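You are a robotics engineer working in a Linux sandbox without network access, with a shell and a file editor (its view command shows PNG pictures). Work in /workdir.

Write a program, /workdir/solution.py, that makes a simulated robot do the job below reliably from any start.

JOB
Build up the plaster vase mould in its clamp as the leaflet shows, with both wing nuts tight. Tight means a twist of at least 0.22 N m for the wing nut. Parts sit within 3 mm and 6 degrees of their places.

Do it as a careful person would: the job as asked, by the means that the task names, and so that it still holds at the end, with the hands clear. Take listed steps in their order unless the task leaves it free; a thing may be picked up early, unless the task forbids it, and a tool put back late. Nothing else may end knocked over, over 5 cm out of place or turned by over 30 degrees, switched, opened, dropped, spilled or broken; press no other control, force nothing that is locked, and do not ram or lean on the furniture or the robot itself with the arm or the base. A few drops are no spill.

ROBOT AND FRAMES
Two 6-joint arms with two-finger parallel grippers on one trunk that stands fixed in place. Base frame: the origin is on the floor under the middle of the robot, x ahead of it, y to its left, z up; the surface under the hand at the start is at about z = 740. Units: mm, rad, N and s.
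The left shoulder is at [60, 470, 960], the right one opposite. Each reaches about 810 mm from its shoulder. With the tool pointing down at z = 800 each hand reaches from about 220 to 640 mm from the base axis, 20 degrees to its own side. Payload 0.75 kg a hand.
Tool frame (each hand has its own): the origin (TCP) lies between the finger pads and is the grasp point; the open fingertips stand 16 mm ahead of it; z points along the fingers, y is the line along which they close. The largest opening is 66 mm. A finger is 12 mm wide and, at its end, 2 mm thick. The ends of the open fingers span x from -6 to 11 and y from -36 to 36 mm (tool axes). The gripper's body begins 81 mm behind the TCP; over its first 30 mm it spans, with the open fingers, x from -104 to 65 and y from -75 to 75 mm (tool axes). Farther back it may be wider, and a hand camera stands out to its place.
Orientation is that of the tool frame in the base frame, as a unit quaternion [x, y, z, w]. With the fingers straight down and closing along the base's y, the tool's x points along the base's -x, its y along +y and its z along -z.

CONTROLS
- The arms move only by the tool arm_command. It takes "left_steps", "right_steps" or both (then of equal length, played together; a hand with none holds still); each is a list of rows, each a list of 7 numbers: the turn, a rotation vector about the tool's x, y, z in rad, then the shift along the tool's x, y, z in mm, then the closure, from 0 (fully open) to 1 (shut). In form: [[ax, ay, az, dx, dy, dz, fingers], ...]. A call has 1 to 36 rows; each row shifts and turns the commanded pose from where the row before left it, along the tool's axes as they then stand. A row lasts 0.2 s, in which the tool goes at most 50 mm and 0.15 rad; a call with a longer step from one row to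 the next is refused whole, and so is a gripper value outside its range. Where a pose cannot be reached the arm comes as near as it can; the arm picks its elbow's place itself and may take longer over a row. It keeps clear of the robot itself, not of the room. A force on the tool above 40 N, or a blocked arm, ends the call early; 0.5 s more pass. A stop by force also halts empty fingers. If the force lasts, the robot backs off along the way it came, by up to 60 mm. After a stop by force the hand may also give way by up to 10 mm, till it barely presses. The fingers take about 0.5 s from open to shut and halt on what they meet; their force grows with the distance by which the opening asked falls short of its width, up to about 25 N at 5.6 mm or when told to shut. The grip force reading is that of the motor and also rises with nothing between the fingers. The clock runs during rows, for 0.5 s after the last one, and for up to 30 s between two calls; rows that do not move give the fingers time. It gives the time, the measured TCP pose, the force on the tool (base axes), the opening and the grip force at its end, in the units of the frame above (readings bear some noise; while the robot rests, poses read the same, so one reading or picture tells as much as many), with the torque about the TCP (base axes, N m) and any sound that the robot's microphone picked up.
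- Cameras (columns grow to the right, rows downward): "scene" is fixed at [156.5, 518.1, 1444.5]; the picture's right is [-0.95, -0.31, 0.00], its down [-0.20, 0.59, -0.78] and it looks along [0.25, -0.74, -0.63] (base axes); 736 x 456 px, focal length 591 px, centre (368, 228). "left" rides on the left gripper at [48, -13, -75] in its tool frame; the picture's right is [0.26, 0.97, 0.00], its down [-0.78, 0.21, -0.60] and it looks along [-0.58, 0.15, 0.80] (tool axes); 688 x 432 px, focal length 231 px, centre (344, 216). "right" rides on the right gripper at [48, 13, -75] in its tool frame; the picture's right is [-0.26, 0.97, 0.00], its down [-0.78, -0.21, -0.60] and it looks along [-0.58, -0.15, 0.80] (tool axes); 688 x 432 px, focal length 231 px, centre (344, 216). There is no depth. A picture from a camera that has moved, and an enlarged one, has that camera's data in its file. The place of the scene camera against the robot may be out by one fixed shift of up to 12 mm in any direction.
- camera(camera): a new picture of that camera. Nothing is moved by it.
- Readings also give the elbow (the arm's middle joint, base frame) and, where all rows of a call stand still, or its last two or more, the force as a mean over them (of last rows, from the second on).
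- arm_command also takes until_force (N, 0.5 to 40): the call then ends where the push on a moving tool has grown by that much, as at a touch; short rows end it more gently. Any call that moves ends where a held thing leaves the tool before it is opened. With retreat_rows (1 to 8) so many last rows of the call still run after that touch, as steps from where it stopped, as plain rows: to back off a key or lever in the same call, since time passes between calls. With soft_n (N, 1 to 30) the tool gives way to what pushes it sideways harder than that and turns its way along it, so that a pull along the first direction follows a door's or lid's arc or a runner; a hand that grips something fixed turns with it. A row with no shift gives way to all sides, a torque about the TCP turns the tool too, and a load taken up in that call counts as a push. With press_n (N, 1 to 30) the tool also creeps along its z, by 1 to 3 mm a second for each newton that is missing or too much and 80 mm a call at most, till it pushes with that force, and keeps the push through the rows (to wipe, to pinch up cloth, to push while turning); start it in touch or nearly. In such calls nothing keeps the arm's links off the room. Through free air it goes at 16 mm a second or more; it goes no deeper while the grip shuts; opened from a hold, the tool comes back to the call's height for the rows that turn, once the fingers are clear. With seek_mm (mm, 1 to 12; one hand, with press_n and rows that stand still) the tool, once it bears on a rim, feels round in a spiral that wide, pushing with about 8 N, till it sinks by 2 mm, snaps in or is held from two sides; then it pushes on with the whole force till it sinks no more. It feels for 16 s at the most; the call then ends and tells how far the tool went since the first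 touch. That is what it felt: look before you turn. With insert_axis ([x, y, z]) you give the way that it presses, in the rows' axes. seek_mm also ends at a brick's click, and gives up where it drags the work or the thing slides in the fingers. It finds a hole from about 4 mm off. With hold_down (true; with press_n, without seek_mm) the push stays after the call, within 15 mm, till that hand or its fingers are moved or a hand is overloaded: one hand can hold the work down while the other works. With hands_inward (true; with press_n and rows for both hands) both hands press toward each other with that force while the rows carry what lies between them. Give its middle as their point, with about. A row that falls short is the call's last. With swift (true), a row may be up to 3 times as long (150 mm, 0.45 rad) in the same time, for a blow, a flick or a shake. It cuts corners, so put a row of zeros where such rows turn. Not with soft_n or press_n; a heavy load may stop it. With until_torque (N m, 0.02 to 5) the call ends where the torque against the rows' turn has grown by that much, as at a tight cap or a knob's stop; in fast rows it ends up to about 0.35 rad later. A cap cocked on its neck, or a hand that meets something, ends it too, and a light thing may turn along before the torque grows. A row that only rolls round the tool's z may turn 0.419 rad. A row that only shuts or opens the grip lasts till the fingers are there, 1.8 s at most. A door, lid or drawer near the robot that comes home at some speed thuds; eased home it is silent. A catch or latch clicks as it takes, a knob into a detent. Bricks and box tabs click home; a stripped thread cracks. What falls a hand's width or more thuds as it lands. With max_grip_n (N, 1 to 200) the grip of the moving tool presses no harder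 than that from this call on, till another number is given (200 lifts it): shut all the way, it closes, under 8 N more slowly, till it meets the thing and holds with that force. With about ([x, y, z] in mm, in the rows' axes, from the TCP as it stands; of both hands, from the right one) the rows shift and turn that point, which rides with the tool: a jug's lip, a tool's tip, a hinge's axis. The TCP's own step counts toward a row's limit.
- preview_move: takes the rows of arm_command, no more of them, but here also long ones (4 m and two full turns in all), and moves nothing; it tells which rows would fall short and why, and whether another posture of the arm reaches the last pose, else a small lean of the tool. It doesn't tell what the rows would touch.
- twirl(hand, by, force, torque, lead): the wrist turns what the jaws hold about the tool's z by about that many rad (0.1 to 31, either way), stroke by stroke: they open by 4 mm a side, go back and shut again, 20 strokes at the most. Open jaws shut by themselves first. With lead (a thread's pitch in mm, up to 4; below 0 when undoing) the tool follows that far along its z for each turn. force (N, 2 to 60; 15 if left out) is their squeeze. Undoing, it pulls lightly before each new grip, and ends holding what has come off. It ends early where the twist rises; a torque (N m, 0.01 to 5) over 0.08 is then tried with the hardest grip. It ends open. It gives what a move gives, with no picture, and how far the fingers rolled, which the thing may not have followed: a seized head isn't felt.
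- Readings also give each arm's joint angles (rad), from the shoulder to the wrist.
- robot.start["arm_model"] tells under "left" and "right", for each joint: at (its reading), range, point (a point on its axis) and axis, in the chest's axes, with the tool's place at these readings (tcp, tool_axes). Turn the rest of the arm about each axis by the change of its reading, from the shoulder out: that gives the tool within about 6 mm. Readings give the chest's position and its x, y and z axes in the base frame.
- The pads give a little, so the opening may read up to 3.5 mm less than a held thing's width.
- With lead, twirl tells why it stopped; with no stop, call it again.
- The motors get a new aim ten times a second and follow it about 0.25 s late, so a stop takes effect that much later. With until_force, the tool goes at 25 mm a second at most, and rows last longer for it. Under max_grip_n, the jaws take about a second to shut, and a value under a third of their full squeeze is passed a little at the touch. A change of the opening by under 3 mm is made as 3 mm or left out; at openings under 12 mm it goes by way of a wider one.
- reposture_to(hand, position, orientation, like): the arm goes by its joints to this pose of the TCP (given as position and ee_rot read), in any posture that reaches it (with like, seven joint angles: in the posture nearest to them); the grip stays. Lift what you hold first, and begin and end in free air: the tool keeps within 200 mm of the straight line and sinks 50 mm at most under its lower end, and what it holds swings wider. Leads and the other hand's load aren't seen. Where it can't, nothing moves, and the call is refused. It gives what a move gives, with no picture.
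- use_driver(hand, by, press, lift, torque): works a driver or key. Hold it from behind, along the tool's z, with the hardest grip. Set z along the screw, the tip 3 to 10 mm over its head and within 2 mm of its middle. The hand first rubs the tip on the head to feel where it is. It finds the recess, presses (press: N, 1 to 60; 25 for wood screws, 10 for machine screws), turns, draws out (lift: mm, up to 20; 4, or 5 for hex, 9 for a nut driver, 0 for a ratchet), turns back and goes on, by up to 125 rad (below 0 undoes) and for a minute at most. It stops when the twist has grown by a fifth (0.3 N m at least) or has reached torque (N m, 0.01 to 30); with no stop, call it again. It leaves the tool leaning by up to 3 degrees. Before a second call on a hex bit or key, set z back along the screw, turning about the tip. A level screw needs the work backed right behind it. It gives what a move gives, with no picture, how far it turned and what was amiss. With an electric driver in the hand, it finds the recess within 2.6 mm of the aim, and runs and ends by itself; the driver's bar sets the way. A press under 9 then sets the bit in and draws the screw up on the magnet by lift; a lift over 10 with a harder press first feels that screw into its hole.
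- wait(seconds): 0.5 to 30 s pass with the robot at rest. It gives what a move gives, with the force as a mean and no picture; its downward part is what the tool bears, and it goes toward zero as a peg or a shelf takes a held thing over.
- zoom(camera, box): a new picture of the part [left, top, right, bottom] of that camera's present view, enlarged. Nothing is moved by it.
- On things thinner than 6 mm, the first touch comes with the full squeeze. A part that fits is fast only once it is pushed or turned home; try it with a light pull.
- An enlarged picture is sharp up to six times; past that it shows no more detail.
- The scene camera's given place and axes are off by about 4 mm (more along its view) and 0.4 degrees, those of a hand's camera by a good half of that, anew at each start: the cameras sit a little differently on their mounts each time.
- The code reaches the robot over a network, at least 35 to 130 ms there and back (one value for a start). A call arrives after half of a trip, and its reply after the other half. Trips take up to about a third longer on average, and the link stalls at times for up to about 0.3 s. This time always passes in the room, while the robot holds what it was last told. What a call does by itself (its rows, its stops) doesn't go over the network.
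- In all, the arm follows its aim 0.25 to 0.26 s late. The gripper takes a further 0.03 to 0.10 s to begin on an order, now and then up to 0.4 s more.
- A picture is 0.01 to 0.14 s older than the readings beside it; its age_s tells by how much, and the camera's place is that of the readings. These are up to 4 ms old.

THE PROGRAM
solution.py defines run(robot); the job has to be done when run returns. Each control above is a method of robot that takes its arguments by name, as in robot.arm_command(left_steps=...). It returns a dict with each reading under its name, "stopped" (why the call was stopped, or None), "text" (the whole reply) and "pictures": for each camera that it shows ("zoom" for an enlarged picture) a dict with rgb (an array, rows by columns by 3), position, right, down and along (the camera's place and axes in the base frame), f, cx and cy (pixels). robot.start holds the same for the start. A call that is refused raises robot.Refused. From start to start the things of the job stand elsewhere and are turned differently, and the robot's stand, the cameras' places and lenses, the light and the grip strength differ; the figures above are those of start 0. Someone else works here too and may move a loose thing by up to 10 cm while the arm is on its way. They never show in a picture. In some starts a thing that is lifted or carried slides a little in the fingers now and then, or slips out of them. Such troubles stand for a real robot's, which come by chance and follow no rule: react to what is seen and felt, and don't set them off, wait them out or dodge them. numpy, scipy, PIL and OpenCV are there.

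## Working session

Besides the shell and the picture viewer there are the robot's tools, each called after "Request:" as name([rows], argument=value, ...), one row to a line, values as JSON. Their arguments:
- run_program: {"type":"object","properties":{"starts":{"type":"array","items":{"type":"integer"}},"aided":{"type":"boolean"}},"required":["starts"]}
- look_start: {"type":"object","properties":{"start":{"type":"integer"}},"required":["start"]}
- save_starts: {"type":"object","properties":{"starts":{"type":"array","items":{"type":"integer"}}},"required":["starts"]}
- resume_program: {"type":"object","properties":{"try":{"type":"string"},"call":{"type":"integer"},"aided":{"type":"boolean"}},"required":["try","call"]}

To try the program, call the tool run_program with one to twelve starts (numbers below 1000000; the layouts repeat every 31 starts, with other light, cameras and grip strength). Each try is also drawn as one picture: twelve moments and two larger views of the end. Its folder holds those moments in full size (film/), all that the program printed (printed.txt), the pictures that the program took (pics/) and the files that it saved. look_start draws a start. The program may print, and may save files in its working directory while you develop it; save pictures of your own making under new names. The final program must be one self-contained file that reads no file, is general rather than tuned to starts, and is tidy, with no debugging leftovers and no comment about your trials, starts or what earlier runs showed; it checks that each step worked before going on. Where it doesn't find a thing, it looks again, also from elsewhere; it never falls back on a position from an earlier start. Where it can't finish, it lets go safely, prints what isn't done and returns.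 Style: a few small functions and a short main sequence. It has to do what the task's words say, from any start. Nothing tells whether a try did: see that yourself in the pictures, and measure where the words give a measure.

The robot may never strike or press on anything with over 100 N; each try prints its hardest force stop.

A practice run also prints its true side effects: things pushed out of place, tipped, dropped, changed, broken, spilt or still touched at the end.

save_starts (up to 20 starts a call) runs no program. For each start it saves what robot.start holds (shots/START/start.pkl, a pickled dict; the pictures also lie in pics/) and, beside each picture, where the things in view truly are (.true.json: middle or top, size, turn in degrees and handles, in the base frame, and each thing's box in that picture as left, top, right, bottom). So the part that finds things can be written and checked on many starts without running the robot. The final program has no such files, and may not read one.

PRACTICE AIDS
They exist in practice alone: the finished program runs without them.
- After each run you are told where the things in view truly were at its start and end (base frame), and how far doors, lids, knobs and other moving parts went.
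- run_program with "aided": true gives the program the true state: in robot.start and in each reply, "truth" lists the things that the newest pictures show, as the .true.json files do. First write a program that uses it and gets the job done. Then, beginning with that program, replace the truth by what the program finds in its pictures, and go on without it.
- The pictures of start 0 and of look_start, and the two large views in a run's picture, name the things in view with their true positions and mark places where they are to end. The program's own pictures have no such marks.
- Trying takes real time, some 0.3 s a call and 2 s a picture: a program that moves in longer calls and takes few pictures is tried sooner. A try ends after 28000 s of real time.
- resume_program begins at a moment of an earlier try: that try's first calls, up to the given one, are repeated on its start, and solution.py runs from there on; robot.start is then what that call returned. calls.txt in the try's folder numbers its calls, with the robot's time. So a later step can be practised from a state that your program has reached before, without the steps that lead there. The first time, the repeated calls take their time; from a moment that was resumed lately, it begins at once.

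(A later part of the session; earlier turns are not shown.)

```bash
cd /workdir && wc -l src/*.py && cat src/s7*.py
```

```text
   96 src/s1_geom.py
  219 src/s2_shapes.py
  188 src/s3_arm.py
  120 src/s4_vision.py
  164 src/s5_world.py
  103 src/s6_search.py
  355 src/s7_plan.py
  638 src/s8_skills.py
   98 src/s9_main.py
 1981 total

# --------------------------------------------------------------- planning

Grasp = collections.namedtuple("Grasp", "pose width opening use cost")


def grasps(point, yaws, leans, width, opening, depth=5, use="final", cost=0, frame=np.eye(4)):
    """Grasps whose fingertips go down to a point, with the lowest depth mm of their pads centred on it.
    The fingers close across the heading yaw and lean along it. use is "final" if the grasp may put the
    thing in its place and take it out, "wide" if it leaves a gap to the part beside that place, "give" if
    it leaves room for the other hand, "level" if it suits only a thing that has not rolled, else "shift"."""
    outline = np.array([[-16.1, 0, -24], [-1.7, 0, 16.44], [8, 0, 16.44], [16.1, 0, -24]])
    found = []
    for lean in turn(Y, PI - np.array(leans) * DEG):
        x, _, z = apply(lean, sample(outline[:-1], outline[1:], .5)[0]).T
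        x = x[z < z.min() + depth]
        tips = shift(-(x.min() + x.max()) / 2, 0, -z.min()) @ lean
        poses = frame @ shift(*point) @ turn(Z, np.array(yaws) * DEG) @ tips
        found += [Grasp(T, width, opening, use, cost) for T in poses]
    return found


def half_grasps():
    """By the flat faces beside the neck, leaning away from the keys; for a far half also askew. With a
    finger in the neck, a half can be taken from against the other one."""
    found = grasps((0, 22, 62), (0, 180), range(-10, 11, 5), 27, 41, 9, cost=14)
    for side, way in itertools.product((-1, 1), repeat=2):
        found += grasps((17 * side, 18.6, 61), [90 - 90 * way], side * way * np.arange(0, 49, 6), 37, 52, 14, "wide")
    askew = [a for a in itertools.product((0, -15, 15, -30, 30), (0, -14, 14, -28, 28, -35, 35)) if norm(a) < 39]
    for (x, side), way, (yaw, tilt) in itertools.product(((-17, -1), (-17, 1), (17, 1)), (-1, 1), askew):
        frame = shift(x, 18.6, 58) @ turn(Z, yaw * DEG) @ turn(X, tilt * DEG)
        found += grasps((0, 0, 0), [90 - 90 * way], side * way * np.array([14, 22, 30, 39, 48]), 37,
                        OPEN if yaw or tilt else 52, 14, "shift", 1 + abs(yaw) / 2 + abs(tilt), frame)
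    return found


def nut_grasps():
    """Across the wing tips from above; for a lying nut also by the hub's ends, or across it."""
    lying = functools.partial(grasps, depth=7, frame=inv(LYING))
    across = [g for side in (-1, 1) for yaw in (44, 54, 64) for g in lying(
        (5 * side, -9.7, 2), (side * yaw, side * yaw + 180), LEANS, 32, 48,
        depth=13, use="level", cost=7 + abs(yaw - 54) / 3)]
    return [*grasps((0, 0, 8), (-90, 90), range(-28, 29, 4), 38, 54, 10),
            *lying((0, -5.5, 5.5), (0, 180), range(-21, 22, 7), 11, 24, use="give"),
            *lying((0, -5.5, 5.5), (0, 180), (-42, -35, -28, 28, 35, 42), 11, 24, use="shift", cost=3),
            *lying((0, -5.5, 9), (-20, 20, 160, 200), LEANS, 14, 30, use="shift", cost=8),
            *lying((0, -16, 2.5), (-90, 90), LEANS, 38, 54, use="level", cost=2),
            *lying((0, -16, 2.5), (-90, 90), (-50, -45, -40, 40, 45, 50), 38, 54, use="level", cost=4),
            *across]


def rough_nut_grasps():
    """Any hold on a lying nut from any side, also tilted and off its middle: enough to get it out of a corner."""
    found = []
    for aside, tilt, yaw in itertools.product((0, -14, 14), (0, -16, 16), AROUND):
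        opening, cost = OPEN if aside else 48, 12 + abs(aside) / 2 + abs(tilt) / 3
        middle = inv(LYING) @ shift(0, -9, 1.5 + opening / 2 * abs(np.sin(tilt * DEG)))
        frame = middle @ turn(Z, yaw * DEG) @ shift(y=aside) @ turn(X, tilt * DEG)
        found += grasps((0, 0, 0), [0], range(-54, 55, 6), 30, opening, 9, "level", cost, frame)
    return found


AROUND, LEANS = range(0, 360, 15), range(-42, 43, 7)
GRASPS = {
    "foot piece": grasps((0, 0, 17.4), AROUND, LEANS, 36, 56),
    "mould half": half_grasps(),
    "band": [g for y in (-1, 1) for way in (-1, 1) for g in grasps(
        (0, 52 * y, 3), [90 * y * way], way * np.arange(-40, -9, 5), 13, 30, cost=5 * (way < 0))],
    "collar": grasps((0, 0, 12), AROUND, LEANS, 54, OPEN, 6),
    "bar": [g for opening in (64, 56) for g in grasps(
        (0, 0, 2.8), (0, 180), range(-36, 37, 4), 46, opening, cost=(64 - opening) / 4)],
    "wing nut": nut_grasps() + rough_nut_grasps()}
BODY, LEAFLET, FENCE = body_shape(), leaflet_shape(), fence_shape()


def surroundings(world):
    """(shape, pose) of what stands round the work."""
    if world.clamp.pose is None:
        return []
    centre = shift(*world.clamp.pose[:3, 3])
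    return [(LEAFLET, centre @ world.leaflet), (FENCE, centre)]


def obstacles(world, but=()):
    """The same for all that stands in a hand's way."""
    lying = [t for t in world.things if t.pose is not None and not t.holder and t not in but]
    return [(t.shape, t.pose) for t in lying] + surroundings(world)


def hand(T, opening):
    return [(finger_shape(opening), T), (BODY, T)]


def clearance(shape, T, others, limit=25.0):
    """For each pose of a shape, its distance from the nearest of the others, if under limit."""
    gaps = np.full(len(T), limit)
    for other, U in others:
        M = inv(U) @ T
        middle = apply(M, shape.middle[None])[:, 0]
        near = norm(middle - middle.clip(other.low, other.high), axis=1) < shape.radius + limit
        if near.any():
            gaps[near] = np.min([gaps[near], other.gaps(apply(M[near], shape.wire), limit),
                                 shape.gaps(apply(inv(M[near]), other.wire), limit)], 0)
    return gaps


def stand_clearance(points):
    """How far rows of points keep from the room that the robot reserves for its own stand."""
    return (points[..., ::2] - [185, 833]).max(-1).min(-1)


def arm_clearance(arm, T, others, opening=OPEN):
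    """The same for the gripper's body and the forearm, and with the table and the robot's stand."""
    _, elbow, wrist, _, read = arm.frames(arm.joints(T)[0])
    forearm = np.linspace(elbow[:, :3, 3], wrist[:, :3, 3], 16, axis=1)
    return np.min([*(shape.gaps(apply(inv(U), forearm), 75) - 50 for shape, U in others),
                   clearance(BODY, T, others), BODY.lowest(T),
                   stand_clearance(apply(read, BODY.wire)) + 11,
                   stand_clearance(apply(read, finger_shape(opening).wire)) + 1], 0)


def clear_of(T, up=40):
    """The pose from which the fingers come in to a grasp at T."""
    return shift(z=up) @ T @ shift(z=-15)


def strain(arm, T, margin=1.0):
    """How awkward it is to work at the tool poses T; infinite if the arm cannot."""
    costs = np.full(T.shape[:-2], np.inf)
    upright = (T[..., 2, 2] < -.6) & (BODY.lowest(T) > 0)
    if not upright.any():
        return costs
    q, possible = arm.joints(T[upright])
    q, upright[upright] = q[possible], possible
    F, cost = arm.forward(q), 8 * (1 + T[upright][:, 2, 2])
    possible = stand_clearance(apply(F, np.vstack(BODY.corners))) > -12
    for q in (q, arm.inverse(clear_of(F))):
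        room = np.minimum(q - arm.low, arm.high - q)
        possible &= (room > margin * np.array([0, .02, .1, .1, .05, .1])).all(-1)
        cost += 2.5 * (np.maximum(0, 1 - room / [.3, .1, .5, 2.2, .4, .5]) ** 2).sum(-1)
    costs[upright] = np.where(possible, cost, np.inf)
    return costs


def crowding(arm, opening, T, others, finger_room):
    """The cost of what stands near the hand while it works at T."""
    T = np.array([T, clear_of(T, 0), clear_of(T, 20), clear_of(T)])
    gap = min(arm_clearance(arm, T, others, opening).min() + 2, clearance(finger_shape(opening), T, finger_room).min())
    return max(0, 40 / (gap + 1) - 2) if gap > 1 else np.inf


def front_edge(world):
    return world.clamp.pose[0, 3] - 240


def free_spots(world, thing, others, gap):
    """Poses on the table in which a thing could be set down."""
    clamp = world.clamp.pose[:2, 3]
    points = lattice(clamp + [[-195, -195], [101, 261]], 1.9 * gap, TABLE)
    T = (shift(*points.T)[:, None] @ turn(Z, np.arange(12) * PI / 6)).reshape(-1, 4, 4)
    T = np.concatenate([T @ rest for rest in thing.rests[:2]])
    T = T[apply(T, thing.shape.wire)[..., 0].min(1) > front_edge(world) + 5]
    return np.random.default_rng(0).permutation(T[clearance(thing.shape, T, others, gap) == gap])[:900]


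def air_spots(giver):
    """Poses in which one hand can hold a nut out to the other."""
    facing = turn(Z, PI * (giver.sign < 0)) @ turn(X, PI / 4) @ turn(Z, np.array([-25, 0, 25]) * DEG)
    return [T for x, z in itertools.product((320, 370), (850, 940)) for T in shift(x, 0, z) @ facing]


def cheapest(leave, arrive, goal, first):
    """The best chain of (stop, option) pairs from stop 0 to a goal, by way of one of the first stops."""
    value = np.where(goal, 0, np.inf)
    for _ in range(4):
        onward = arrive + value[:, None]
        value = np.where(goal, 0, (leave + onward.min(0)).min(1))
    chain, stop = [], 0
    while not goal[stop]:
        allowed = onward if chain else np.where(first[:, None], onward, np.inf)
        total = leave[stop] + allowed.min(0)
        if not np.isfinite(total.min()) or len(chain) > 10:
            return []
        chain += [(stop, total.argmin()), (allowed[:, total.argmin()].argmin(), total.argmin())]
        stop = chain[-1][0]
    return chain


def rules(world, thing, stops, options):
    """Extra costs of leaving each stop with each option, and of arriving there; stops near the table's edge are dear."""
    place, kind, giver = (np.array(column)[:, None] for column in zip(*stops))
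    brink = np.maximum(0, front_edge(world) + 130 - place[..., 0, 3]) / 18
    use, sign = np.array([g.use for _, g in options]), np.array([arm.sign for arm, _ in options])
    takes, gives = (use == "final") & (sign == -giver), (use == "give") & (sign == giver)
    leave = np.where(giver, takes, (kind == "start") & (not thing.holder) | (kind == "table") & (use != "level"))
    arrive = np.where(kind == "air", gives, (kind == "table") | (kind == "goal") & np.isin(use, ["final", "wide"]))
    if thing.holder:
        leave[:, -1] = kind[:, 0] == "start"
    extra = [12 + g.cost + 30 * (g.use == "level" and thing.disturbed and not thing.holder) for _, g in options]
    return np.where(leave, extra, np.inf), np.where(arrive, brink + 6 * thing.relays * (kind == "table"), np.inf)


def worthwhile(world, thing):
    """The (arm, grasp) pairs to plan with: the plain ones, and a few awkward ones that get at the thing."""
    def gets_at(arm, grasp, T):
        fingers = finger_shape(grasp.opening)
        return (fingers.lowest(T) > .3 and clearance(fingers, T[None], [(thing.shape, thing.pose)])[0] > -1
                and crowding(arm, grasp.opening, T, others, others) < np.inf)

    others, plain, awkward = obstacles(world, [thing]), [], []
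    for grasp in sorted(GRASPS[thing.name], key=lambda grasp: grasp.cost):
        (awkward if grasp.use in ("shift", "level") and grasp.cost >= 4 else plain).append(grasp)
    plain = [(arm, grasp) for grasp in plain for arm in world.arms]
    if thing.holder:
        return [*plain, (thing.holder, thing.holder.grasp._replace(pose=inv(thing.pose), cost=0))]
    T = np.reshape([entry(thing.pose, grasp) for grasp in awkward], (-1, 4, 4))
    reached = np.argwhere(np.transpose([strain(arm, T) for arm in world.arms]) < np.inf)
    found = ((world.arms[side], awkward[k]) for k, side in reached if gets_at(world.arms[side], awkward[k], T[k]))
    return [*plain, *itertools.islice(found, 20)]


Leg = collections.namedtuple("Leg", "arm grasp end kind room")


def plan(world, thing, direct=True, ahead=()):
    """The first leg of the best way to bring a thing to its seat, by way of the table or the other hand if
    need be; unless direct it leads to the table, clear of the (shape, pose) that will be there (ahead).
    Gives the arm, the grasp, the thing's pose at the leg's end, the kind of that stop, and the room
    that the whole way needs."""
    holder, options = thing.holder, worthwhile(world, thing)
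    now, loose = obstacles(world, [thing]), obstacles(world, [thing, *(t for t in world.things if t.placed)])
    stops = [(world.where(thing), "start", holder.sign if holder and holder.grasp.use == "give" else 0)]
    stops += [(T, "goal", 0) for T in thing.seat.on() @ thing.seat.places]
    if thing in world.nuts:
        stops += [(T, "air", arm.sign) for arm in world.arms for T in air_spots(arm)]

    def tool(stop, k):
        return stops[stop][0] @ options[k][1].pose if stop else entry(stops[0][0], options[k][1])

    def crowded(stop, k, k_before):
        (place, kind, giver), (arm, grasp) = stops[stop], options[k]
        others = now + [(shape, U) for shape, U in ahead if shape.colour and kind != "start"]
        if giver == -arm.sign:
            others += hand(tool(stop, k_before), options[k_before][1].width)
        if kind == "start" and finger_shape(grasp.opening).lowest(tool(stop, k)) < .3:
            return np.inf
        seated = kind == "goal" or kind == "start" and thing.placed and grasp.use == "final"
        extra = 2 * grasp.cost * (kind == "goal")
        if kind == "goal" and thing in world.nuts:
            extra += min(strain(arm, (place @ turn(Z, -.8) @ grasp.pose)[None], .5)[0], 30)
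        return extra + crowding(arm, grasp.opening, tool(stop, k), others, loose if seated else others)

    for gap in (0, 20.0, 9.0)[not direct:]:
        stops += [(T, "table", 0) for T in free_spots(world, thing, now + list(ahead), gap)] if gap else []
        places, kind, _ = (np.array(column) for column in zip(*stops))
        leave, arrive = rules(world, thing, stops, options)
        cost, wanted, checked = np.full(leave.shape, np.inf), np.isfinite(np.minimum(leave, arrive)), set()
        for k, (arm, grasp) in enumerate(options):
            T = np.concatenate([[tool(0, k)], places[1:] @ grasp.pose])
            cost[wanted[:, k], k] = strain(arm, T[wanted[:, k]]) + 1
        if holder:
            cost[1:, -1], cost[0, -1] = strain(holder, T[1:], .2), 0
            checked.add((0, len(options) - 1))
        first = direct | (kind == "table")
        while not checked.issuperset(chain := cheapest(leave + cost, arrive + cost, kind == "goal", first)):
            for pair, before in zip(chain, [(0, -1), *chain]):
                cost[pair] += 0 if pair in checked else crowded(*pair, before[1]) - 1
            checked.update(chain)
        if chain and (gap or sum(cost[pair] for pair in chain) < 9 * len(chain)):
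            needed = [(thing.shape, stops[stop][0]) for stop, _ in chain[1::2]]
            needed += [part for pair in chain for part in hand(tool(*pair), options[pair[1]][1].opening)]
            return Leg(*options[chain[1][1]], *stops[chain[1][0]][:2], needed)
    raise NoWay(f"found no way to move the {thing.name}")


def entry(T, grasp):
    """The tool pose in which the open fingers come round a thing at T. A level grasp ignores how a nut has rolled."""
    if grasp.use == "level" and abs(T[2, 2]) < .8:
        x, y, _ = apply(T, np.array([[0, 0, 11]]))[0]
        T = shift(x, y, TABLE) @ turn(Z, np.arctan2(T[0, 2], -T[1, 2])) @ shift(y=11) @ LYING
    return T @ grasp.pose


def eased(length):
    """Fractions of a way, slow at both ends, one for each row."""
    return (1 - np.cos(np.linspace(0, PI, int(np.ceil(length / 22)) + 2))) / 2


def rising(arm, q, height, slant):
    """Joint path that raises the hand from q and draws it in by a slant, or more where the arm would be too short."""
    T, wrist = arm.forward(q), arm.frames(q)[2][:3, 3] - arm.base[:3, 3]
    up, out = height * eased(height), norm(wrist[:2])
    reach = np.sqrt(np.maximum(max(norm(wrist), 590) ** 2 - (wrist[2] + up) ** 2, 0))
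    path = arm.inverse(shift(*np.outer(wrist[:2] / out, np.minimum(reach - out, -slant * up)), up) @ T)
    return np.clip(path, np.minimum(arm.low, q), np.maximum(arm.high, q))


def room(world, arm, T):
    """For each tool pose, how far the hand and what it holds keep from all else."""
    other, opening = world.other(arm), round(arm.width if arm.held else OPEN * (1 - arm.closure))
    others = obstacles(world) + hand(other.tool(), other.width)
    gaps = [arm_clearance(arm, T, others, opening) + 5]
    for shape, U in [(finger_shape(opening), T)] + ([(arm.held.shape, T @ arm.held.pose)] if arm.held else []):
        gaps += [clearance(shape, U, others), shape.lowest(U)]
    return np.min(gaps, 0)


def route(world, arm, q):
    """Joint paths to q: up and across, as high as the hand has to go, and then down. None if there is no clear way."""
    def rated(path, escape=False):
        gaps = room(world, arm, arm.tool(path))
        return path, ((25 - gaps) ** 2).sum() / 10 + 1e4 * (gaps.min() < (min(0, gaps[0] - 2) if escape else 0))

    @functools.cache
    def lift(at_end, height):
        straight, slanting = (rated(rising(arm, q if at_end else arm.q, height, slant), True) for slant in (0, .35))
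        return straight if straight[1] < slanting[1] + 40 else slanting

    best = None, 1e4
    for i, j in sorted(itertools.product((0, 40, 80, 130, 190), repeat=2), key=sum):
        cost = (i + j) / 4
        if cost < best[1] and (cost := cost + lift(False, i)[1] + lift(True, j)[1]) < best[1]:
            up, down = lift(False, i)[0], lift(True, j)[0]
            turned = down[-1] - up[-1]
            across, more = rated(up[-1] + turned * eased(norm(turned * [600, 600, 400, 250, 250, 250]))[:, None])
            if cost + more < best[1]:
                best = ([*up[1:-1], *across], list(down[-2::-1]) * (j > 0)), cost + more
    return best[0]


def draw_out(world, arm):
    """Takes the hand a little way from what is too near or overhangs it."""
    steps = np.vstack([np.zeros(3), [0, 0, 30], *(ring(r, z, n=12) for r in (15, 30, 45) for z in (0, 20))])
    half_way, T = shift(*steps.T / 2) @ arm.tool(), shift(*steps.T) @ arm.tool()
    merit = np.minimum(room(world, arm, T), 12) + np.minimum(room(world, arm, half_way), 6) - norm(steps, axis=1) / 15
    arm.move(T[np.argmax(merit - 99 * ~arm.joints(T)[1])], step=4)


def ways(world, arm, T):
    q, possible = arm.joints(T)
    if not possible:
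        raise Trouble(f"the {arm.side} arm does not reach")
    paths = route(world, arm, q)
    if paths is None:
        draw_out(world, arm)
        paths = route(world, arm, q)
    if paths is None:
        raise Trouble(f"found no clear way for the {arm.side} arm")
    return paths


def travel(world, arm, T):
    over, down = ways(world, arm, T)
    arm.follow(over + down)
```

```bash
cd /workdir && cat src/s8*.py
```

```text
# ---------------------------------------------------------------- looking

def look(world, arm, anew=None):
    """Takes a picture with an arm's camera and learns from it. Returns which things were there."""
    arm.view = View(world.robot.camera(camera=arm.side)["pictures"][arm.side])
    world.moved(arm)
    return world.see(arm, anew)


def park(world, arm):
    T = shift(230, 400 * arm.sign, 1080) @ turn(Y, PI)
    if norm((arm.tool() - T)[:3, 3]) > 70:
        travel(world, arm, T)


def call_up(world, arm):
    """Gets the other arm out of this one's way, unless it is holding something out."""
    if not world.other(arm).held:
        park(world, world.other(arm))


def view_from(world, arm, point, yaw, distance=370):
    """Points the camera past the open fingers at a place, leaning as far as the reach demands.
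    Returns whether it got there."""
    eye = arm.lens[:3, 3] + distance * np.array([-.2, .05 * arm.sign, .98])
    T = shift(*point) @ turn(Z, yaw) @ turn(Y, PI - np.arange(-5, 36, 5) * DEG) @ shift(*-eye)
    cost = strain(arm, T) + (25 - arm_clearance(arm, T, obstacles(world)))
    if cost.min() < 20:
        with contextlib.suppress(Trouble):
            call_up(world, arm)
            arm.closure = 0.0
            travel(world, arm, T[cost.argmin()])
            return True
    return False


def bench(world):
    """The part of the table on which things may lie."""
    return world.clamp.pose[:2, 3] + [[-260, -330], [200, 330]]


def find_clamp(world):
    zone = np.array([[300, -300], [700, 250]])
    for y, arm in itertools.product((-30, -130, 70), world.arms):
        if view_from(world, arm, (470, y, TABLE), -45 * DEG * arm.sign, 400):
            look(world, arm)
            T, score = search(world, world.clamp, [Shot(world, arm, zone)], zone)
            world.put(world.clamp, T @ turn(Z, PI * (np.sin(heading(T)) < 0)), [40, 40, .1, .05, .05, 10])
            spread = np.array([6, 6, 1e3, 9, 9, .04])
            world.learn(world.relative(arm, world.clamp)[1], np.diag(spread ** -2), np.zeros(6))
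            if world.measure(arm, world.clamp) and world.clamp.support > .65:
                return
            world.clamp.pose = None
    raise Trouble("the clamp was not found")


def locate(world, thing, shots, zone):
    """Searches pictures for a thing; it stays as it was thought to be if they do not show it."""
    before, thing.pose = thing.pose, None
    T, score = search(world, thing, shots, zone)
    U, rival = search(world, thing, shots, zone, fallen=True) if thing.disturbed and score < .42 else (T, 0)
    thing.pose = before
    if rival > max(.36, score + .08):
        world.put(thing, U, [4, 4, 3, 4, 4, 4])
    elif score > .32:
        world.put(thing, T, thing.on_table(4))
    return thing.pose is not before


def find_leaflet(world, shots):
    """Measures how much room the leaflet leaves behind the clamp."""
    x, y, yaw = np.mgrid[110:220:2, -71:-38:4, -6:6.1:1.5].reshape(3, -1)
    T = shift(x, y) @ turn(Z, yaw * DEG)
    found, shown = sum(shot.votes(LEAFLET, shift(*world.clamp.pose[:3, 3]) @ T, 100, 2) for shot in shots)
    score = found / (shown + 20)
    if score.max() > .5:
        world.leaflet = T[score.argmax()]


def survey(world, turned=0.0):
    """Looks over the table from both sides and searches for the things that are lost."""
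    shots = []
    for arm in world.arms:
        for x, y, yaw in ((0, 0, -45), (-140, 190, 0), (90, 190, 0), (-20, 200, -60)):
            if view_from(world, arm, world.clamp.pose[:3, 3] + [x, y * arm.sign, 0], yaw * DEG * arm.sign + turned):
                look(world, arm)
                shots.append(Shot(world, arm, bench(world)))
    if not shots:
        return
    for thing in world.things:
        if thing.pose is None:
            locate(world, thing, shots, bench(world))
    for shot in shots:
        shot.focus(world, "plaster")
    find_leaflet(world, shots)


def search_for_lost(world):
    """Looks over the table, each time from other sides, till all things are found."""
    for turned in (0, .4, -.4, None):
        lost = [thing for thing in world.things if thing.pose is None]
        if lost and turned is None:
            raise Trouble(f"the {lost[0].name} was not found")
        for thing in lost:
            thing.placed = False
        if lost:
            survey(world, turned)


def locate_near(world, arm, thing, reach):
    """Searches an arm's last picture round the place where a thing lay."""
    zone = thing.pose[:2, 3] + [[-reach], [reach]]
    return (locate(world, thing, [Shot(world, arm, bench(world))], zone) and world.measure(arm, thing)
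            and clearance(thing.shape, thing.pose[None], surroundings(world))[0] > -10)


def misfit(thing):
    """The nearest place in a thing's seat, and its offset from there: sideways, upwards, tilt and turn."""
    places = thing.seat.on() @ thing.seat.places
    k = abs(wrap(heading(places) - heading(thing.pose))).argmin()
    v = vector(inv(places[k]) @ thing.pose)
    return places[k], np.array([norm(v[:2]), abs(v[2]), norm(v[3:5]) / DEG, abs(v[5]) / DEG * (len(places) < 3)])


def fit_in_seat(world, arm, thing):
    """Fits a thing in the clamp. It is taken to lie right down in it, unless the picture shows it tipped."""
    place, wide = misfit(thing)[0], [3, 3, 5, 8, 8, 3]
    if thing in world.nuts:
        turned = shift(*place[:2, 3], thing.pose[2, 3]) @ turn(Z, heading(thing.pose) + np.arange(6) * PI / 6)
        return world.choose(arm, thing, [(T, [.7, .7, 4, 1.5, 1.5, 12], 0) for T in turned])

    def level():
        return shift(*thing.pose[:2, 3], place[2, 3]) @ turn(Z, heading(thing.pose)), [4, 4, .3, .3, .3, 3], .3

    tipped = [place @ shift(z=12) @ turn(axis, angle) for axis in (X, Y) for angle in (-.35, .35)]
    there = world.choose(arm, thing, [level(), *((T, wide, 0) for T in (thing.pose, *tipped))])
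    return world.choose(arm, thing, [level()]) if misfit(thing)[1][2] < 3.5 else there


def inspect(world, thing, yaws=(-45, 0, -80)):
    """Looks at a thing in the clamp from above, from one of some sides."""
    thought, middle = thing.pose, apply(thing.pose, thing.shape.middle[None])[0]
    for arm, yaw in itertools.product(sorted(world.arms, key=lambda a: norm(a.tool()[:3, 3] - middle)), yaws):
        if view_from(world, arm, middle, yaw * DEG * arm.sign, 270):
            world.put(thing, thought, [3, 3, 5, 8, 8, 3])
            look(world, arm)
            thing.pose = thought
            if fit_in_seat(world, arm, thing):
                return
    thing.pose = None
    raise Trouble(f"the {thing.name} does not show in the clamp")


def find_again(world, arm, thing):
    """Checks a thing's pose from close by; someone may have moved it."""
    world.loosen(thing, [1.5, 1.5, 0, 0, 0, 1.5])
    if look(world, arm)[thing] and thing.support > .6:
        return
    world.doubt(arm)
    thing.disturbed = True
    if thing.placed:
        inspect(world, thing)
    elif not thing.holder and not locate_near(world, arm, thing, 130):
        thing.pose = None
    raise Trouble(f"the {thing.name} is not where it was")


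def try_swings(world, arm, thing, before):
    """Fits a held thing as if it had swung far round between the pads, and takes that if it fits much better."""
    swings = shift(*TIPS) @ turn(Y, np.arange(-60, 61, 15) * DEG) @ shift(*-TIPS)
    swung = [*swings @ before, *swings @ thing.pose]
    world.choose(arm, thing, [(thing.pose, [2, .6, 2, 2, 6, 2], .5), *((T, [5, 2, 5, 4, 8, 4], 0) for T in swung)])


def check_hold(world, arm, slide=.5):
    """Measures how the held thing sits in the fingers. Returns how far it has moved in them, or None
    if it does not show there. A nut that is only being shifted may sit anyhow."""
    thing, before = arm.held, arm.held.pose
    if only_shifts(world, thing, arm.grasp):
        return 0 if arm.width > 4 else None
    for spread, enough in ((slide, .6), (4, .5)):
        world.loosen(thing, spread * np.array([1, .3, 1, 1, 3, 1]))
        hidden = look(world, arm, thing if spread > slide else None)[thing] is None
        if arm.width > 4 and not hidden and spread > slide and thing.support < .7:
            try_swings(world, arm, thing, before)
        if arm.width > 4 and (hidden or thing.support > enough):
            return norm(apply(thing.pose, thing.shape.wire) - apply(before, thing.shape.wire), axis=1).max()
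    return None


def confirm_hold(world, arm, slide=.5):
    moved = check_hold(world, arm, slide)
    if moved is None:
        raise Trouble(f"the {arm.held.name} does not show in the fingers")
    if moved > 8:
        raise Slid(f"the {arm.held.name} has slid in the fingers")


# --------------------------------------------------------------- handling

def reach_for(world, arm, thing, grasp):
    """Brings the open fingers round a thing. Returns whether they got there."""
    call_up(world, arm)
    arm.closure = 1 - grasp.opening / OPEN
    travel(world, arm, clear_of(entry(world.where(thing), grasp)))
    find_again(world, arm, thing)
    arm.move(clear_of(entry(world.where(thing), grasp), 15))
    find_again(world, arm, thing)
    T = entry(world.where(thing), grasp)
    arm.move(clear_of(T, 0), T @ shift(z=-10))
    arm.trim(T @ shift(z=-10), TIPS, [1.5, 1.5, 3, .04, .04, .04])
    if norm(arm.offset(T @ shift(z=-10), TIPS)[:3]) > 6:
        return False
    arm.move(T, step=4)
    return True


def grips(world, thing, grasp, width):
    """Whether the fingers have closed on a thing well enough to lift it. Any hold will do to shift a nut.
    A half that is taken askew turns towards the pads with each try, and is only lifted askew in the end."""
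    if grasp.use == "shift" and thing in world.halves:
        return -6.5 < width - grasp.width < 1.2 + thing.misses ** 2
    return width > 4 if only_shifts(world, thing, grasp) else -6.5 < width - grasp.width < 5 + grasp.cost


def only_shifts(world, thing, grasp):
    return thing in world.nuts and grasp.cost > 4


def pick(world, arm, thing, grasp):
    """Takes a thing from where it lies, or from the other hand."""
    giver, placed = thing.holder, thing.placed
    if reach_for(world, arm, thing, grasp):
        T, lay = arm.tool(), world.where(thing)
        arm.grip(0)
        world.jostle(1.5 * placed)
        if grips(world, thing, grasp, arm.width):
            arm.held, arm.grasp, thing.disturbed, thing.placed = thing, grasp, True, False
            world.put(thing, inv(T) @ lay, [1.5, 1, 1.5, 2.5, 6, 3], arm)
            world.loosen(thing, [0] * 6 + [min(20, 2 * grasp.cost) * (grasp.use != "final")], T[2, :3])
            if giver:
                giver.held = None
                giver.grip(giver.width + 10)
                giver.move(giver.tool() @ shift(z=-50), step=5)
                park(world, giver)
            arm.move(shift(z=30) @ arm.tool(), step=6)
            if check_hold(world, arm) is not None or giver:
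                if clearance(thing.shape, world.where(thing)[None], surroundings(world))[0] < 6:
                    draw_out(world, arm)
                return
            arm.move(T, step=4, touching=True)
            world.put(thing, lay, thing.on_table(3))
    let_go(arm, grasp.opening)
    thing.disturbed, thing.placed, thing.misses = True, placed, thing.misses + 1
    world.loosen(thing, thing.on_table(5))
    find_again(world, arm, thing)
    raise Trouble(f"the fingers missed the {thing.name}")


def carry(world, arm, place):
    """Takes the held thing to a pose. It may swing or slide on the way, so it is looked at before it goes down."""
    for path in filter(None, ways(world, arm, place @ inv(arm.held.pose))):
        arm.follow(path)
        confirm_hold(world, arm)


def let_go(arm, opening):
    """Opens the fingers and backs out."""
    arm.held = None
    arm.grip(min(opening, OPEN))
    T = arm.tool()
    arm.move(clear_of(T, 0), clear_of(T), step=6)


def set_down(world, arm, spot):
    """Puts the held thing on the table, and looks where it has stayed."""
    thing = arm.held
    try:
        carry(world, arm, shift(z=30) @ spot)
    except Trouble as trouble:
        if isinstance(trouble, Slid) or arm.width < 4:
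            raise
        travel(world, arm, shift(z=30) @ spot @ inv(thing.pose))
    T = spot @ inv(thing.pose)
    T = shift(z=max(0, 1 - finger_shape(arm.width).lowest(T))) @ T
    arm.move(shift(z=8) @ T)
    arm.trim(shift(z=8) @ T, TIPS, [4, 4, 3, .02, .02, .06], 3)
    arm.sink((arm.tool() - T)[2, 3] + 1)
    world.put(thing, spot, thing.on_table(3.5))
    thing.relays += 1
    let_go(arm, arm.width + 12)
    if not look(world, arm)[thing] or thing in world.nuts:
        if not locate_near(world, arm, thing, 40):
            thing.pose = None


def put_aside(world, arm):
    """Sets what a hand holds down on a free spot nearby."""
    others = obstacles(world)
    spots = free_spots(world, arm.held, others, 9.0)
    T = spots @ inv(arm.held.pose)
    cost = strain(arm, T, .2) + norm((T - arm.tool())[:, :2, 3], axis=1) / 50 - clearance(arm.held.shape, spots, others)
    tried = np.argsort(cost)[:min(60, np.isfinite(cost).sum())]
    cost = cost[tried] + [crowding(arm, arm.grasp.opening, U, others, others) for U in T[tried]]
    if not np.isfinite(cost).any():
        raise Trouble(f"found no spot for the {arm.held.name}")
    set_down(world, arm, spots[tried[cost.argmin()]])


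Seat = collections.namedtuple("Seat", "on places rim throat slack tolerance aside", defaults=[0])


def line_up(world, arm, target):
    """Brings the held thing to rest just over its seat's rim, so that it will sink through the tool pose target()."""
    thing, seat, size, slack = arm.held, arm.held.seat, arm.held.shape.radius, arm.held.seat.slack
    within = [slack, slack, 2, max(.015, .7 / size), max(.015, .7 / size), 1.4 * slack / size]

    def above():
        return arm.tool(arm.raised(arm.joints(target())[0], seat.rim + 4 - seat.throat))

    arm.move(shift(z=6) @ above())
    confirm_hold(world, arm)
    arm.move(above(), step=3)
    for _ in range(3):
        arm.trim(above(), thing.pose[:3, 3], within, 6)
        confirm_hold(world, arm, .2)
        if abs(arm.offset(above(), thing.pose[:3, 3]) / within).max() < 1.6:
            break
    arm.settle(1)


def finger_gap(world, arm):
    """The room that a finger needs between the held half and the one in the clamp."""
    if arm.grasp.use != "wide" or not any(half.placed for half in world.halves):
        return 0
    return 4 + .45 * (80 - apply(inv(arm.held.pose), finger_shape(arm.width).wire)[:, 2].min())


def insert(world, arm, goal):
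    """Lowers the held thing into its seat and lets go. It meets the seat at the height seat.rim above
    its place, and at seat.throat it has to be within seat.slack."""
    thing, seat, gap = arm.held, arm.held.seat, finger_gap(world, arm)
    place, aside = inv(seat.on()) @ goal, max(seat.aside, gap)
    underside = thing.shape.wire[thing.shape.wire[:, 2] < thing.shape.low[2] + .1]

    def target(up, out):
        return shift(z=up) @ seat.on() @ place @ shift(y=out) @ inv(thing.pose)

    def heights():
        return apply(inv(seat.on() @ place) @ world.where(thing), underside)[:, 2]

    def sink_to(height):
        arm.sink(heights().mean() - height)
        world.jostle(.6)
        check_hold(world, arm)

    def bed_in():
        for _ in range(3):
            if not gap:
                T = arm.tool(arm.raised(arm.joints(target(0, 0))[0], 3))
                arm.move(T, step=2, touching=True)
                arm.trim(T, thing.pose[:3, 3], [.7, .7, 2.5, .02, .02, .015], 5)
            sink_to(-1.5)
            if gap or norm(arm.offset(target(0, 0), thing.pose[:3, 3])[:2]) < seat.tolerance / 2:
                break

    carry(world, arm, target(seat.rim + 22, aside + 3 * seat.aside) @ thing.pose)
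    for guess in shift(*np.vstack([np.zeros((2, 3)), ring(2.5 * seat.slack, 0, n=5)[[0, 2, 4, 1, 3]]]).T):
        line_up(world, arm, lambda: guess @ target(seat.throat, aside))
        if thing in world.nuts:
            if start_thread(world, arm):
                return leave_in_place(world, arm)
        else:
            sink_to(max(2, seat.rim - 9))
            if heights().mean() < seat.rim - 3 and heights().max() < seat.rim - 1:
                bed_in()
                if heights().mean() < 3.5:
                    return leave_in_place(world, arm, cramped=gap > 0)
        arm.move(shift(z=max(0, seat.rim + 8 - heights().mean())) @ arm.tool(), touching=True)
    raise Trouble(f"the {thing.name} does not go into its place")


def leave_in_place(world, arm, cramped=False):
    """Lets go of a thing in its seat. Where it is cramped, the hand first stops pressing, so that it does not drop."""
    if cramped:
        arm.follow(arm.raised(arm.q, [.3]), touching=True)
    world.jostle(1.5 if arm.held in world.halves else .5)
    world.put(arm.held, world.where(arm.held), [1.5, 1.5, 1.5, 1, 1, 2])
    arm.held.placed = True
    let_go(arm, arm.width + (4 if cramped else 12))


def pushes(opening):
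    """Tool poses that touch the back of a half low down, with nothing but a fingertip."""
    angles = np.arange(12) * PI / 6
    leans = turn(Z, angles)[:, None] @ turn(Y, np.array([20, 30, 40, 48]) * DEG)
    T = (leans[:, :, None] @ turn(Z, angles) @ turn(Y, PI) @ shift(z=-16.44)).reshape(-1, 4, 4)
    _, y, z = np.moveaxis(apply(T, finger_shape(opening).wire), -1, 0)
    tip, rest = np.where(z < 8, y, np.inf).min(1), np.where((z > 15) & (z < 80), y, np.inf).min(1)
    return (shift(0, 40 - tip, 9 - z.min(1)) @ T)[rest > tip + 1]


def push_home(world, half, gap):
    """Pushes a half along the foot piece up to its place. Returns whether a hand could get behind it."""
    def tool(push, out):
        return misfit(half)[0] @ shift(y=out) @ push

    others, ways_in = obstacles(world), pushes(14)
    options = [(cost, arm, push) for arm in world.arms for cost, push in
               zip(strain(arm, tool(ways_in, 0)) + strain(arm, tool(ways_in, gap + 12)), ways_in) if cost < np.inf]
    options = [(cost + 3 * crowding(arm, 14, tool(push, gap + 12), others, others), arm, push)
               for cost, arm, push in sorted(options, key=lambda option: option[0])[:60]]
    cost, arm, push = min(options, key=lambda option: option[0], default=(np.inf,) * 3)
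    if cost < np.inf:
        call_up(world, arm)
        arm.closure = 1 - 14 / OPEN
        travel(world, arm, clear_of(tool(push, gap + 12), 20))
        look(world, arm)
        arm.move(tool(push, gap + 10), step=5)
        look(world, arm)
        arm.move(tool(push, 3), step=2, touching=True)
        arm.trim(tool(push, 1), FINGER_END, [.6, 3, 3, .05, .05, .05], 5)
        arm.move(tool(push, 12), clear_of(tool(push, 12), 20), step=4, touching=True)
        world.put(half, misfit(half)[0], [1, 1, .3, .3, .3, 2])
        world.jostle(2)
    return cost < np.inf


def draw_home(world, half):
    """Takes a half with one finger in its neck, and draws it along the foot piece up to its place."""
    def rated(arm, grasp):
        T = half.pose @ grasp.pose
        return strain(arm, T[None])[0] + crowding(arm, grasp.opening, T, others, loose), arm, grasp

    place, others = misfit(half)[0], obstacles(world, [half])
    loose = obstacles(world, [thing for thing in world.things if thing.placed])
    options = [rated(arm, grasp) for arm in world.arms for grasp in GRASPS[half.name] if grasp.use == "final"]
    cost, arm, grasp = min(options, key=lambda option: option[0])
    if cost < np.inf and reach_for(world, arm, half, grasp):
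        arm.grip(0)
        along = place[:3, 1]
        T = shift(*along * (along @ (place @ grasp.pose - arm.tool())[:3, 3])) @ arm.tool()
        arm.move(T, step=1, touching=True)
        arm.trim(T, TIPS, [.6, 2, 3, .05, .05, .03], 5)
        let_go(arm, arm.width + 12)
        world.put(half, place, [1, 1, .3, .3, .3, 2])
        world.jostle(2)


def slide_home(world):
    """Slides up to its place that half which stands farthest back from it."""
    gaps = {half: (inv(misfit(half)[0]) @ half.pose)[1, 3] for half in world.halves if half.placed}
    half, gap = max(gaps.items(), key=lambda item: item[1])
    if 1.8 < gap < 22 and misfit(half)[1][2] < 5 and not push_home(world, half, gap):
        draw_home(world, half)


def sits(world, thing, ease):
    """Whether a thing is right in its place, a half after sliding it home. In doubt it is seen from another side."""
    for yaws in [(-45, 0, -80), (-80, 0, -45)] * (1 + (thing in world.halves)):
        if thing in world.halves:
            slide_home(world)
        inspect(world, thing, yaws)
        if thing in world.nuts or (misfit(thing)[1] < [min(thing.seat.tolerance + ease, 3), 2.8, 3.5, 4]).all():
            return True
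    return False


def recover(world, thing):
    """After trouble: notes whether the thing has left the fingers. It may have stayed in its seat."""
    arm = thing.holder
    if arm and arm.width < 4:
        world.put(thing, world.where(thing), [3] * 6)
        thing.placed = (misfit(thing)[1][:2] < [12, 50]).all()
        thing.pose = misfit(thing)[0] if thing.placed else None
        with contextlib.suppress(Trouble):
            let_go(arm, OPEN)


def find_plan(world, thing, ahead=()):
    with contextlib.suppress(NoWay):
        return plan(world, thing, not ahead, ahead)
    return None


def make_room(world, thing):
    """Looks afresh at a thing for which no way was found, and moves aside what blocks it."""
    if thing.holder:
        put_aside(world, thing.holder)
    elif not thing.placed:
        thing.pose = None
    search_for_lost(world)
    if find_plan(world, thing):
        return
    loose = [t for t in world.things[1:] if t is not thing and not t.placed]
    for other in loose + world.halves[1:] * (thing is world.halves[0]):
        lay, other.pose = other.pose, None
        leg, other.pose = find_plan(world, thing), lay
        if leg and find_plan(world, other, leg.room):
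            return bring(world, other, leg.room)
    raise Trouble(f"found no way to move the {thing.name}")


def bring(world, thing, ahead=()):
    """Puts a thing in its seat, unless it sits there; returns how often it was set in. If it is not its turn
    yet, only moves it clear of what will be there first (ahead), to where it can be had afterwards."""
    direct, troubles, seatings, blocked = not ahead, 0, 0, False
    for _ in range(40):
        search_for_lost(world)
        if blocked and not ahead:
            make_room(world, thing)
        try:
            if thing.placed and not ahead and sits(world, thing, abs(seatings - 1) / 2):
                return seatings
            leg = plan(world, thing, direct, ahead)
            if leg.arm is not thing.holder:
                pick(world, leg.arm, thing, leg.grasp)
            elif leg.kind == "air":
                carry(world, leg.arm, leg.end)
            elif leg.kind == "goal":
                insert(world, leg.arm, leg.end)
                seatings += 1
            else:
                set_down(world, leg.arm, leg.end)
                if ahead:
                    return 0
            direct, blocked = direct or not (ahead or thing.holder), False
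        except Slid as trouble:
            note(trouble)
        except Trouble as trouble:
            troubles, blocked = troubles + 1, isinstance(trouble, NoWay)
            recover(world, thing)
            if troubles > 7 or blocked and ahead:
                raise
            note(trouble)
            direct = not ahead and (blocked or not thing.holder or troubles % 2)
    raise Trouble(f"the {thing.name} does not get to its place")


def note(trouble):
    print("Trying again:", trouble)


# --------------------------------------------------------------- screwing

def start_thread(world, arm):
    """Turns the held nut a little way onto its rod, pressing lightly. Returns whether it then resists a pull."""
    nut = arm.held
    arm.follow(arm.raised(arm.q, -np.arange(2, 11, 2)), touching=True)
    axis = shift(*world.where(nut)[:3, 3])
    path, possible = arm.joints(axis @ turn(Z, -np.arange(1, 11) * 6 * DEG) @ inv(axis) @ shift(z=-2) @ arm.tool())
    possible &= (abs(np.diff([arm.q, *path], axis=0)).max(1) < .3) & (path[:, 2] > min(.42, arm.q[2]))
    path = path[np.logical_and.accumulate(possible)]
    if len(path):
        arm.follow(path, touching=True)
    low = arm.tool()[2, 3]
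    with contextlib.suppress(Trouble):
        arm.follow(arm.raised(arm.q, [4, 8]), touching=True)
    if arm.tool()[2, 3] > low + 3.5:
        return False
    arm.follow(arm.raised(arm.q, [-.5]), touching=True)
    return True


def fork_post(world, nut):
    """The arm, and the tilt of its hand, with which a nut is best turned."""
    tilts = turn(Z, np.arange(12) * PI / 6)[:, None] @ turn(Y, np.arange(0, 29, 2) * DEG)
    tilts = (tilts @ turn(Z, -np.arange(12) * PI / 6)[:, None]).reshape(-1, 1, 4, 4)
    T = shift(*nut.pose[:3, 3]) @ tilts @ turn(Y, PI) @ turn(Z, np.arange(4) * PI / 2) @ shift(z=-26)
    cost = np.array([strain(arm, T, .5).min(1) for arm in world.arms]) + 40 * (1 - tilts[:, 0, 2, 2])
    side, k = np.unravel_index(cost.argmin(), cost.shape)
    return world.arms[side], tilts[k, 0]


def fork_pose(world, arm, nut, tilt):
    """The hand with its fingertips on both sides of the hub, between the wings, rolled well back."""
    height = world.bar.pose[2, 3] + 14 + 6 + 15 * np.sqrt(1 - tilt[2, 2] ** 2)
    T = shift(*nut.pose[:2, 3], height) @ tilt @ turn(Z, heading(nut.pose) + np.array([0, PI])) @ turn(Y, PI)
    T = T @ turn(Z, .25) @ shift(z=-16.44)
    return T[abs(arm.joints(T)[0][:, 5] + 1.3).argmin()]


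def wind(arm, torque):
    """Rolls the wrist on to its end, by small steps wherever the twist rises, till the twist passes a torque
    or the fork rides round the nut. Returns the highest twist."""
    peak = 0
    for _ in range(4):
        if peak > .2 or arm.aim[5] > 2.7 or not arm.roll(2.85 - arm.aim[5], until_torque=.15):
            break
        for _ in range(16):
            if peak < torque and arm.aim[5] < 2.95:
                arm.roll(.04)
                peak = max(peak, arm.twist)
    return peak


def stroke(world, arm, nut, tilt, torque):
    """Turns a nut as far as the wrist goes, with the open fingers as a fork. Returns how hard it has resisted."""
    arm.closure = 1 - 26 / OPEN
    travel(world, arm, fork_pose(world, arm, nut, tilt) @ shift(z=-30))
    find_again(world, arm, nut)
    T = fork_pose(world, arm, nut, tilt)
    arm.move(T @ shift(z=-18), T, step=5, touching=True)
    arm.trim(T, FINGER_END, [1.5, 1.5, 1.5, .06, .06, .15], 4)
    if arm.offset(T, FINGER_END)[2] < -5:
        arm.move(arm.tool() @ shift(z=-30), step=6)
        inspect(world, nut)
        raise Trouble("the fingers did not get between the wings")
    start = arm.q[5]
    twist = wind(arm, torque)
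    nut.pose = nut.pose @ turn(Z, -max(0, arm.q[5] - start - .6))
    world.loosen(nut, [.3, .3, .7, .5, .5, 12])
    arm.roll(arm.q[5] - .3 - arm.aim[5])
    arm.send([arm.aim])
    arm.move(arm.tool() @ shift(z=-30), step=6)
    return twist


def screw(world, nut, torque):
    """Runs a nut down onto the bar and tightens it. Returns whether that worked.
    Each time that the nut withstands the fork, a little less twist will do."""
    arm, tilt = fork_post(world, nut)
    call_up(world, arm)
    for _ in range(22):
        try:
            twist = stroke(world, arm, nut, tilt, torque)
            if twist >= torque:
                find_again(world, arm, nut)
                if (nut.pose - world.bar.pose)[2, 3] < 18.5:
                    return True
            elif twist > FIRM:
                torque = max(FIRM, torque - .015)
        except Trouble as trouble:
            note(trouble)
            if nut.pose is None:
                break
    return False
```

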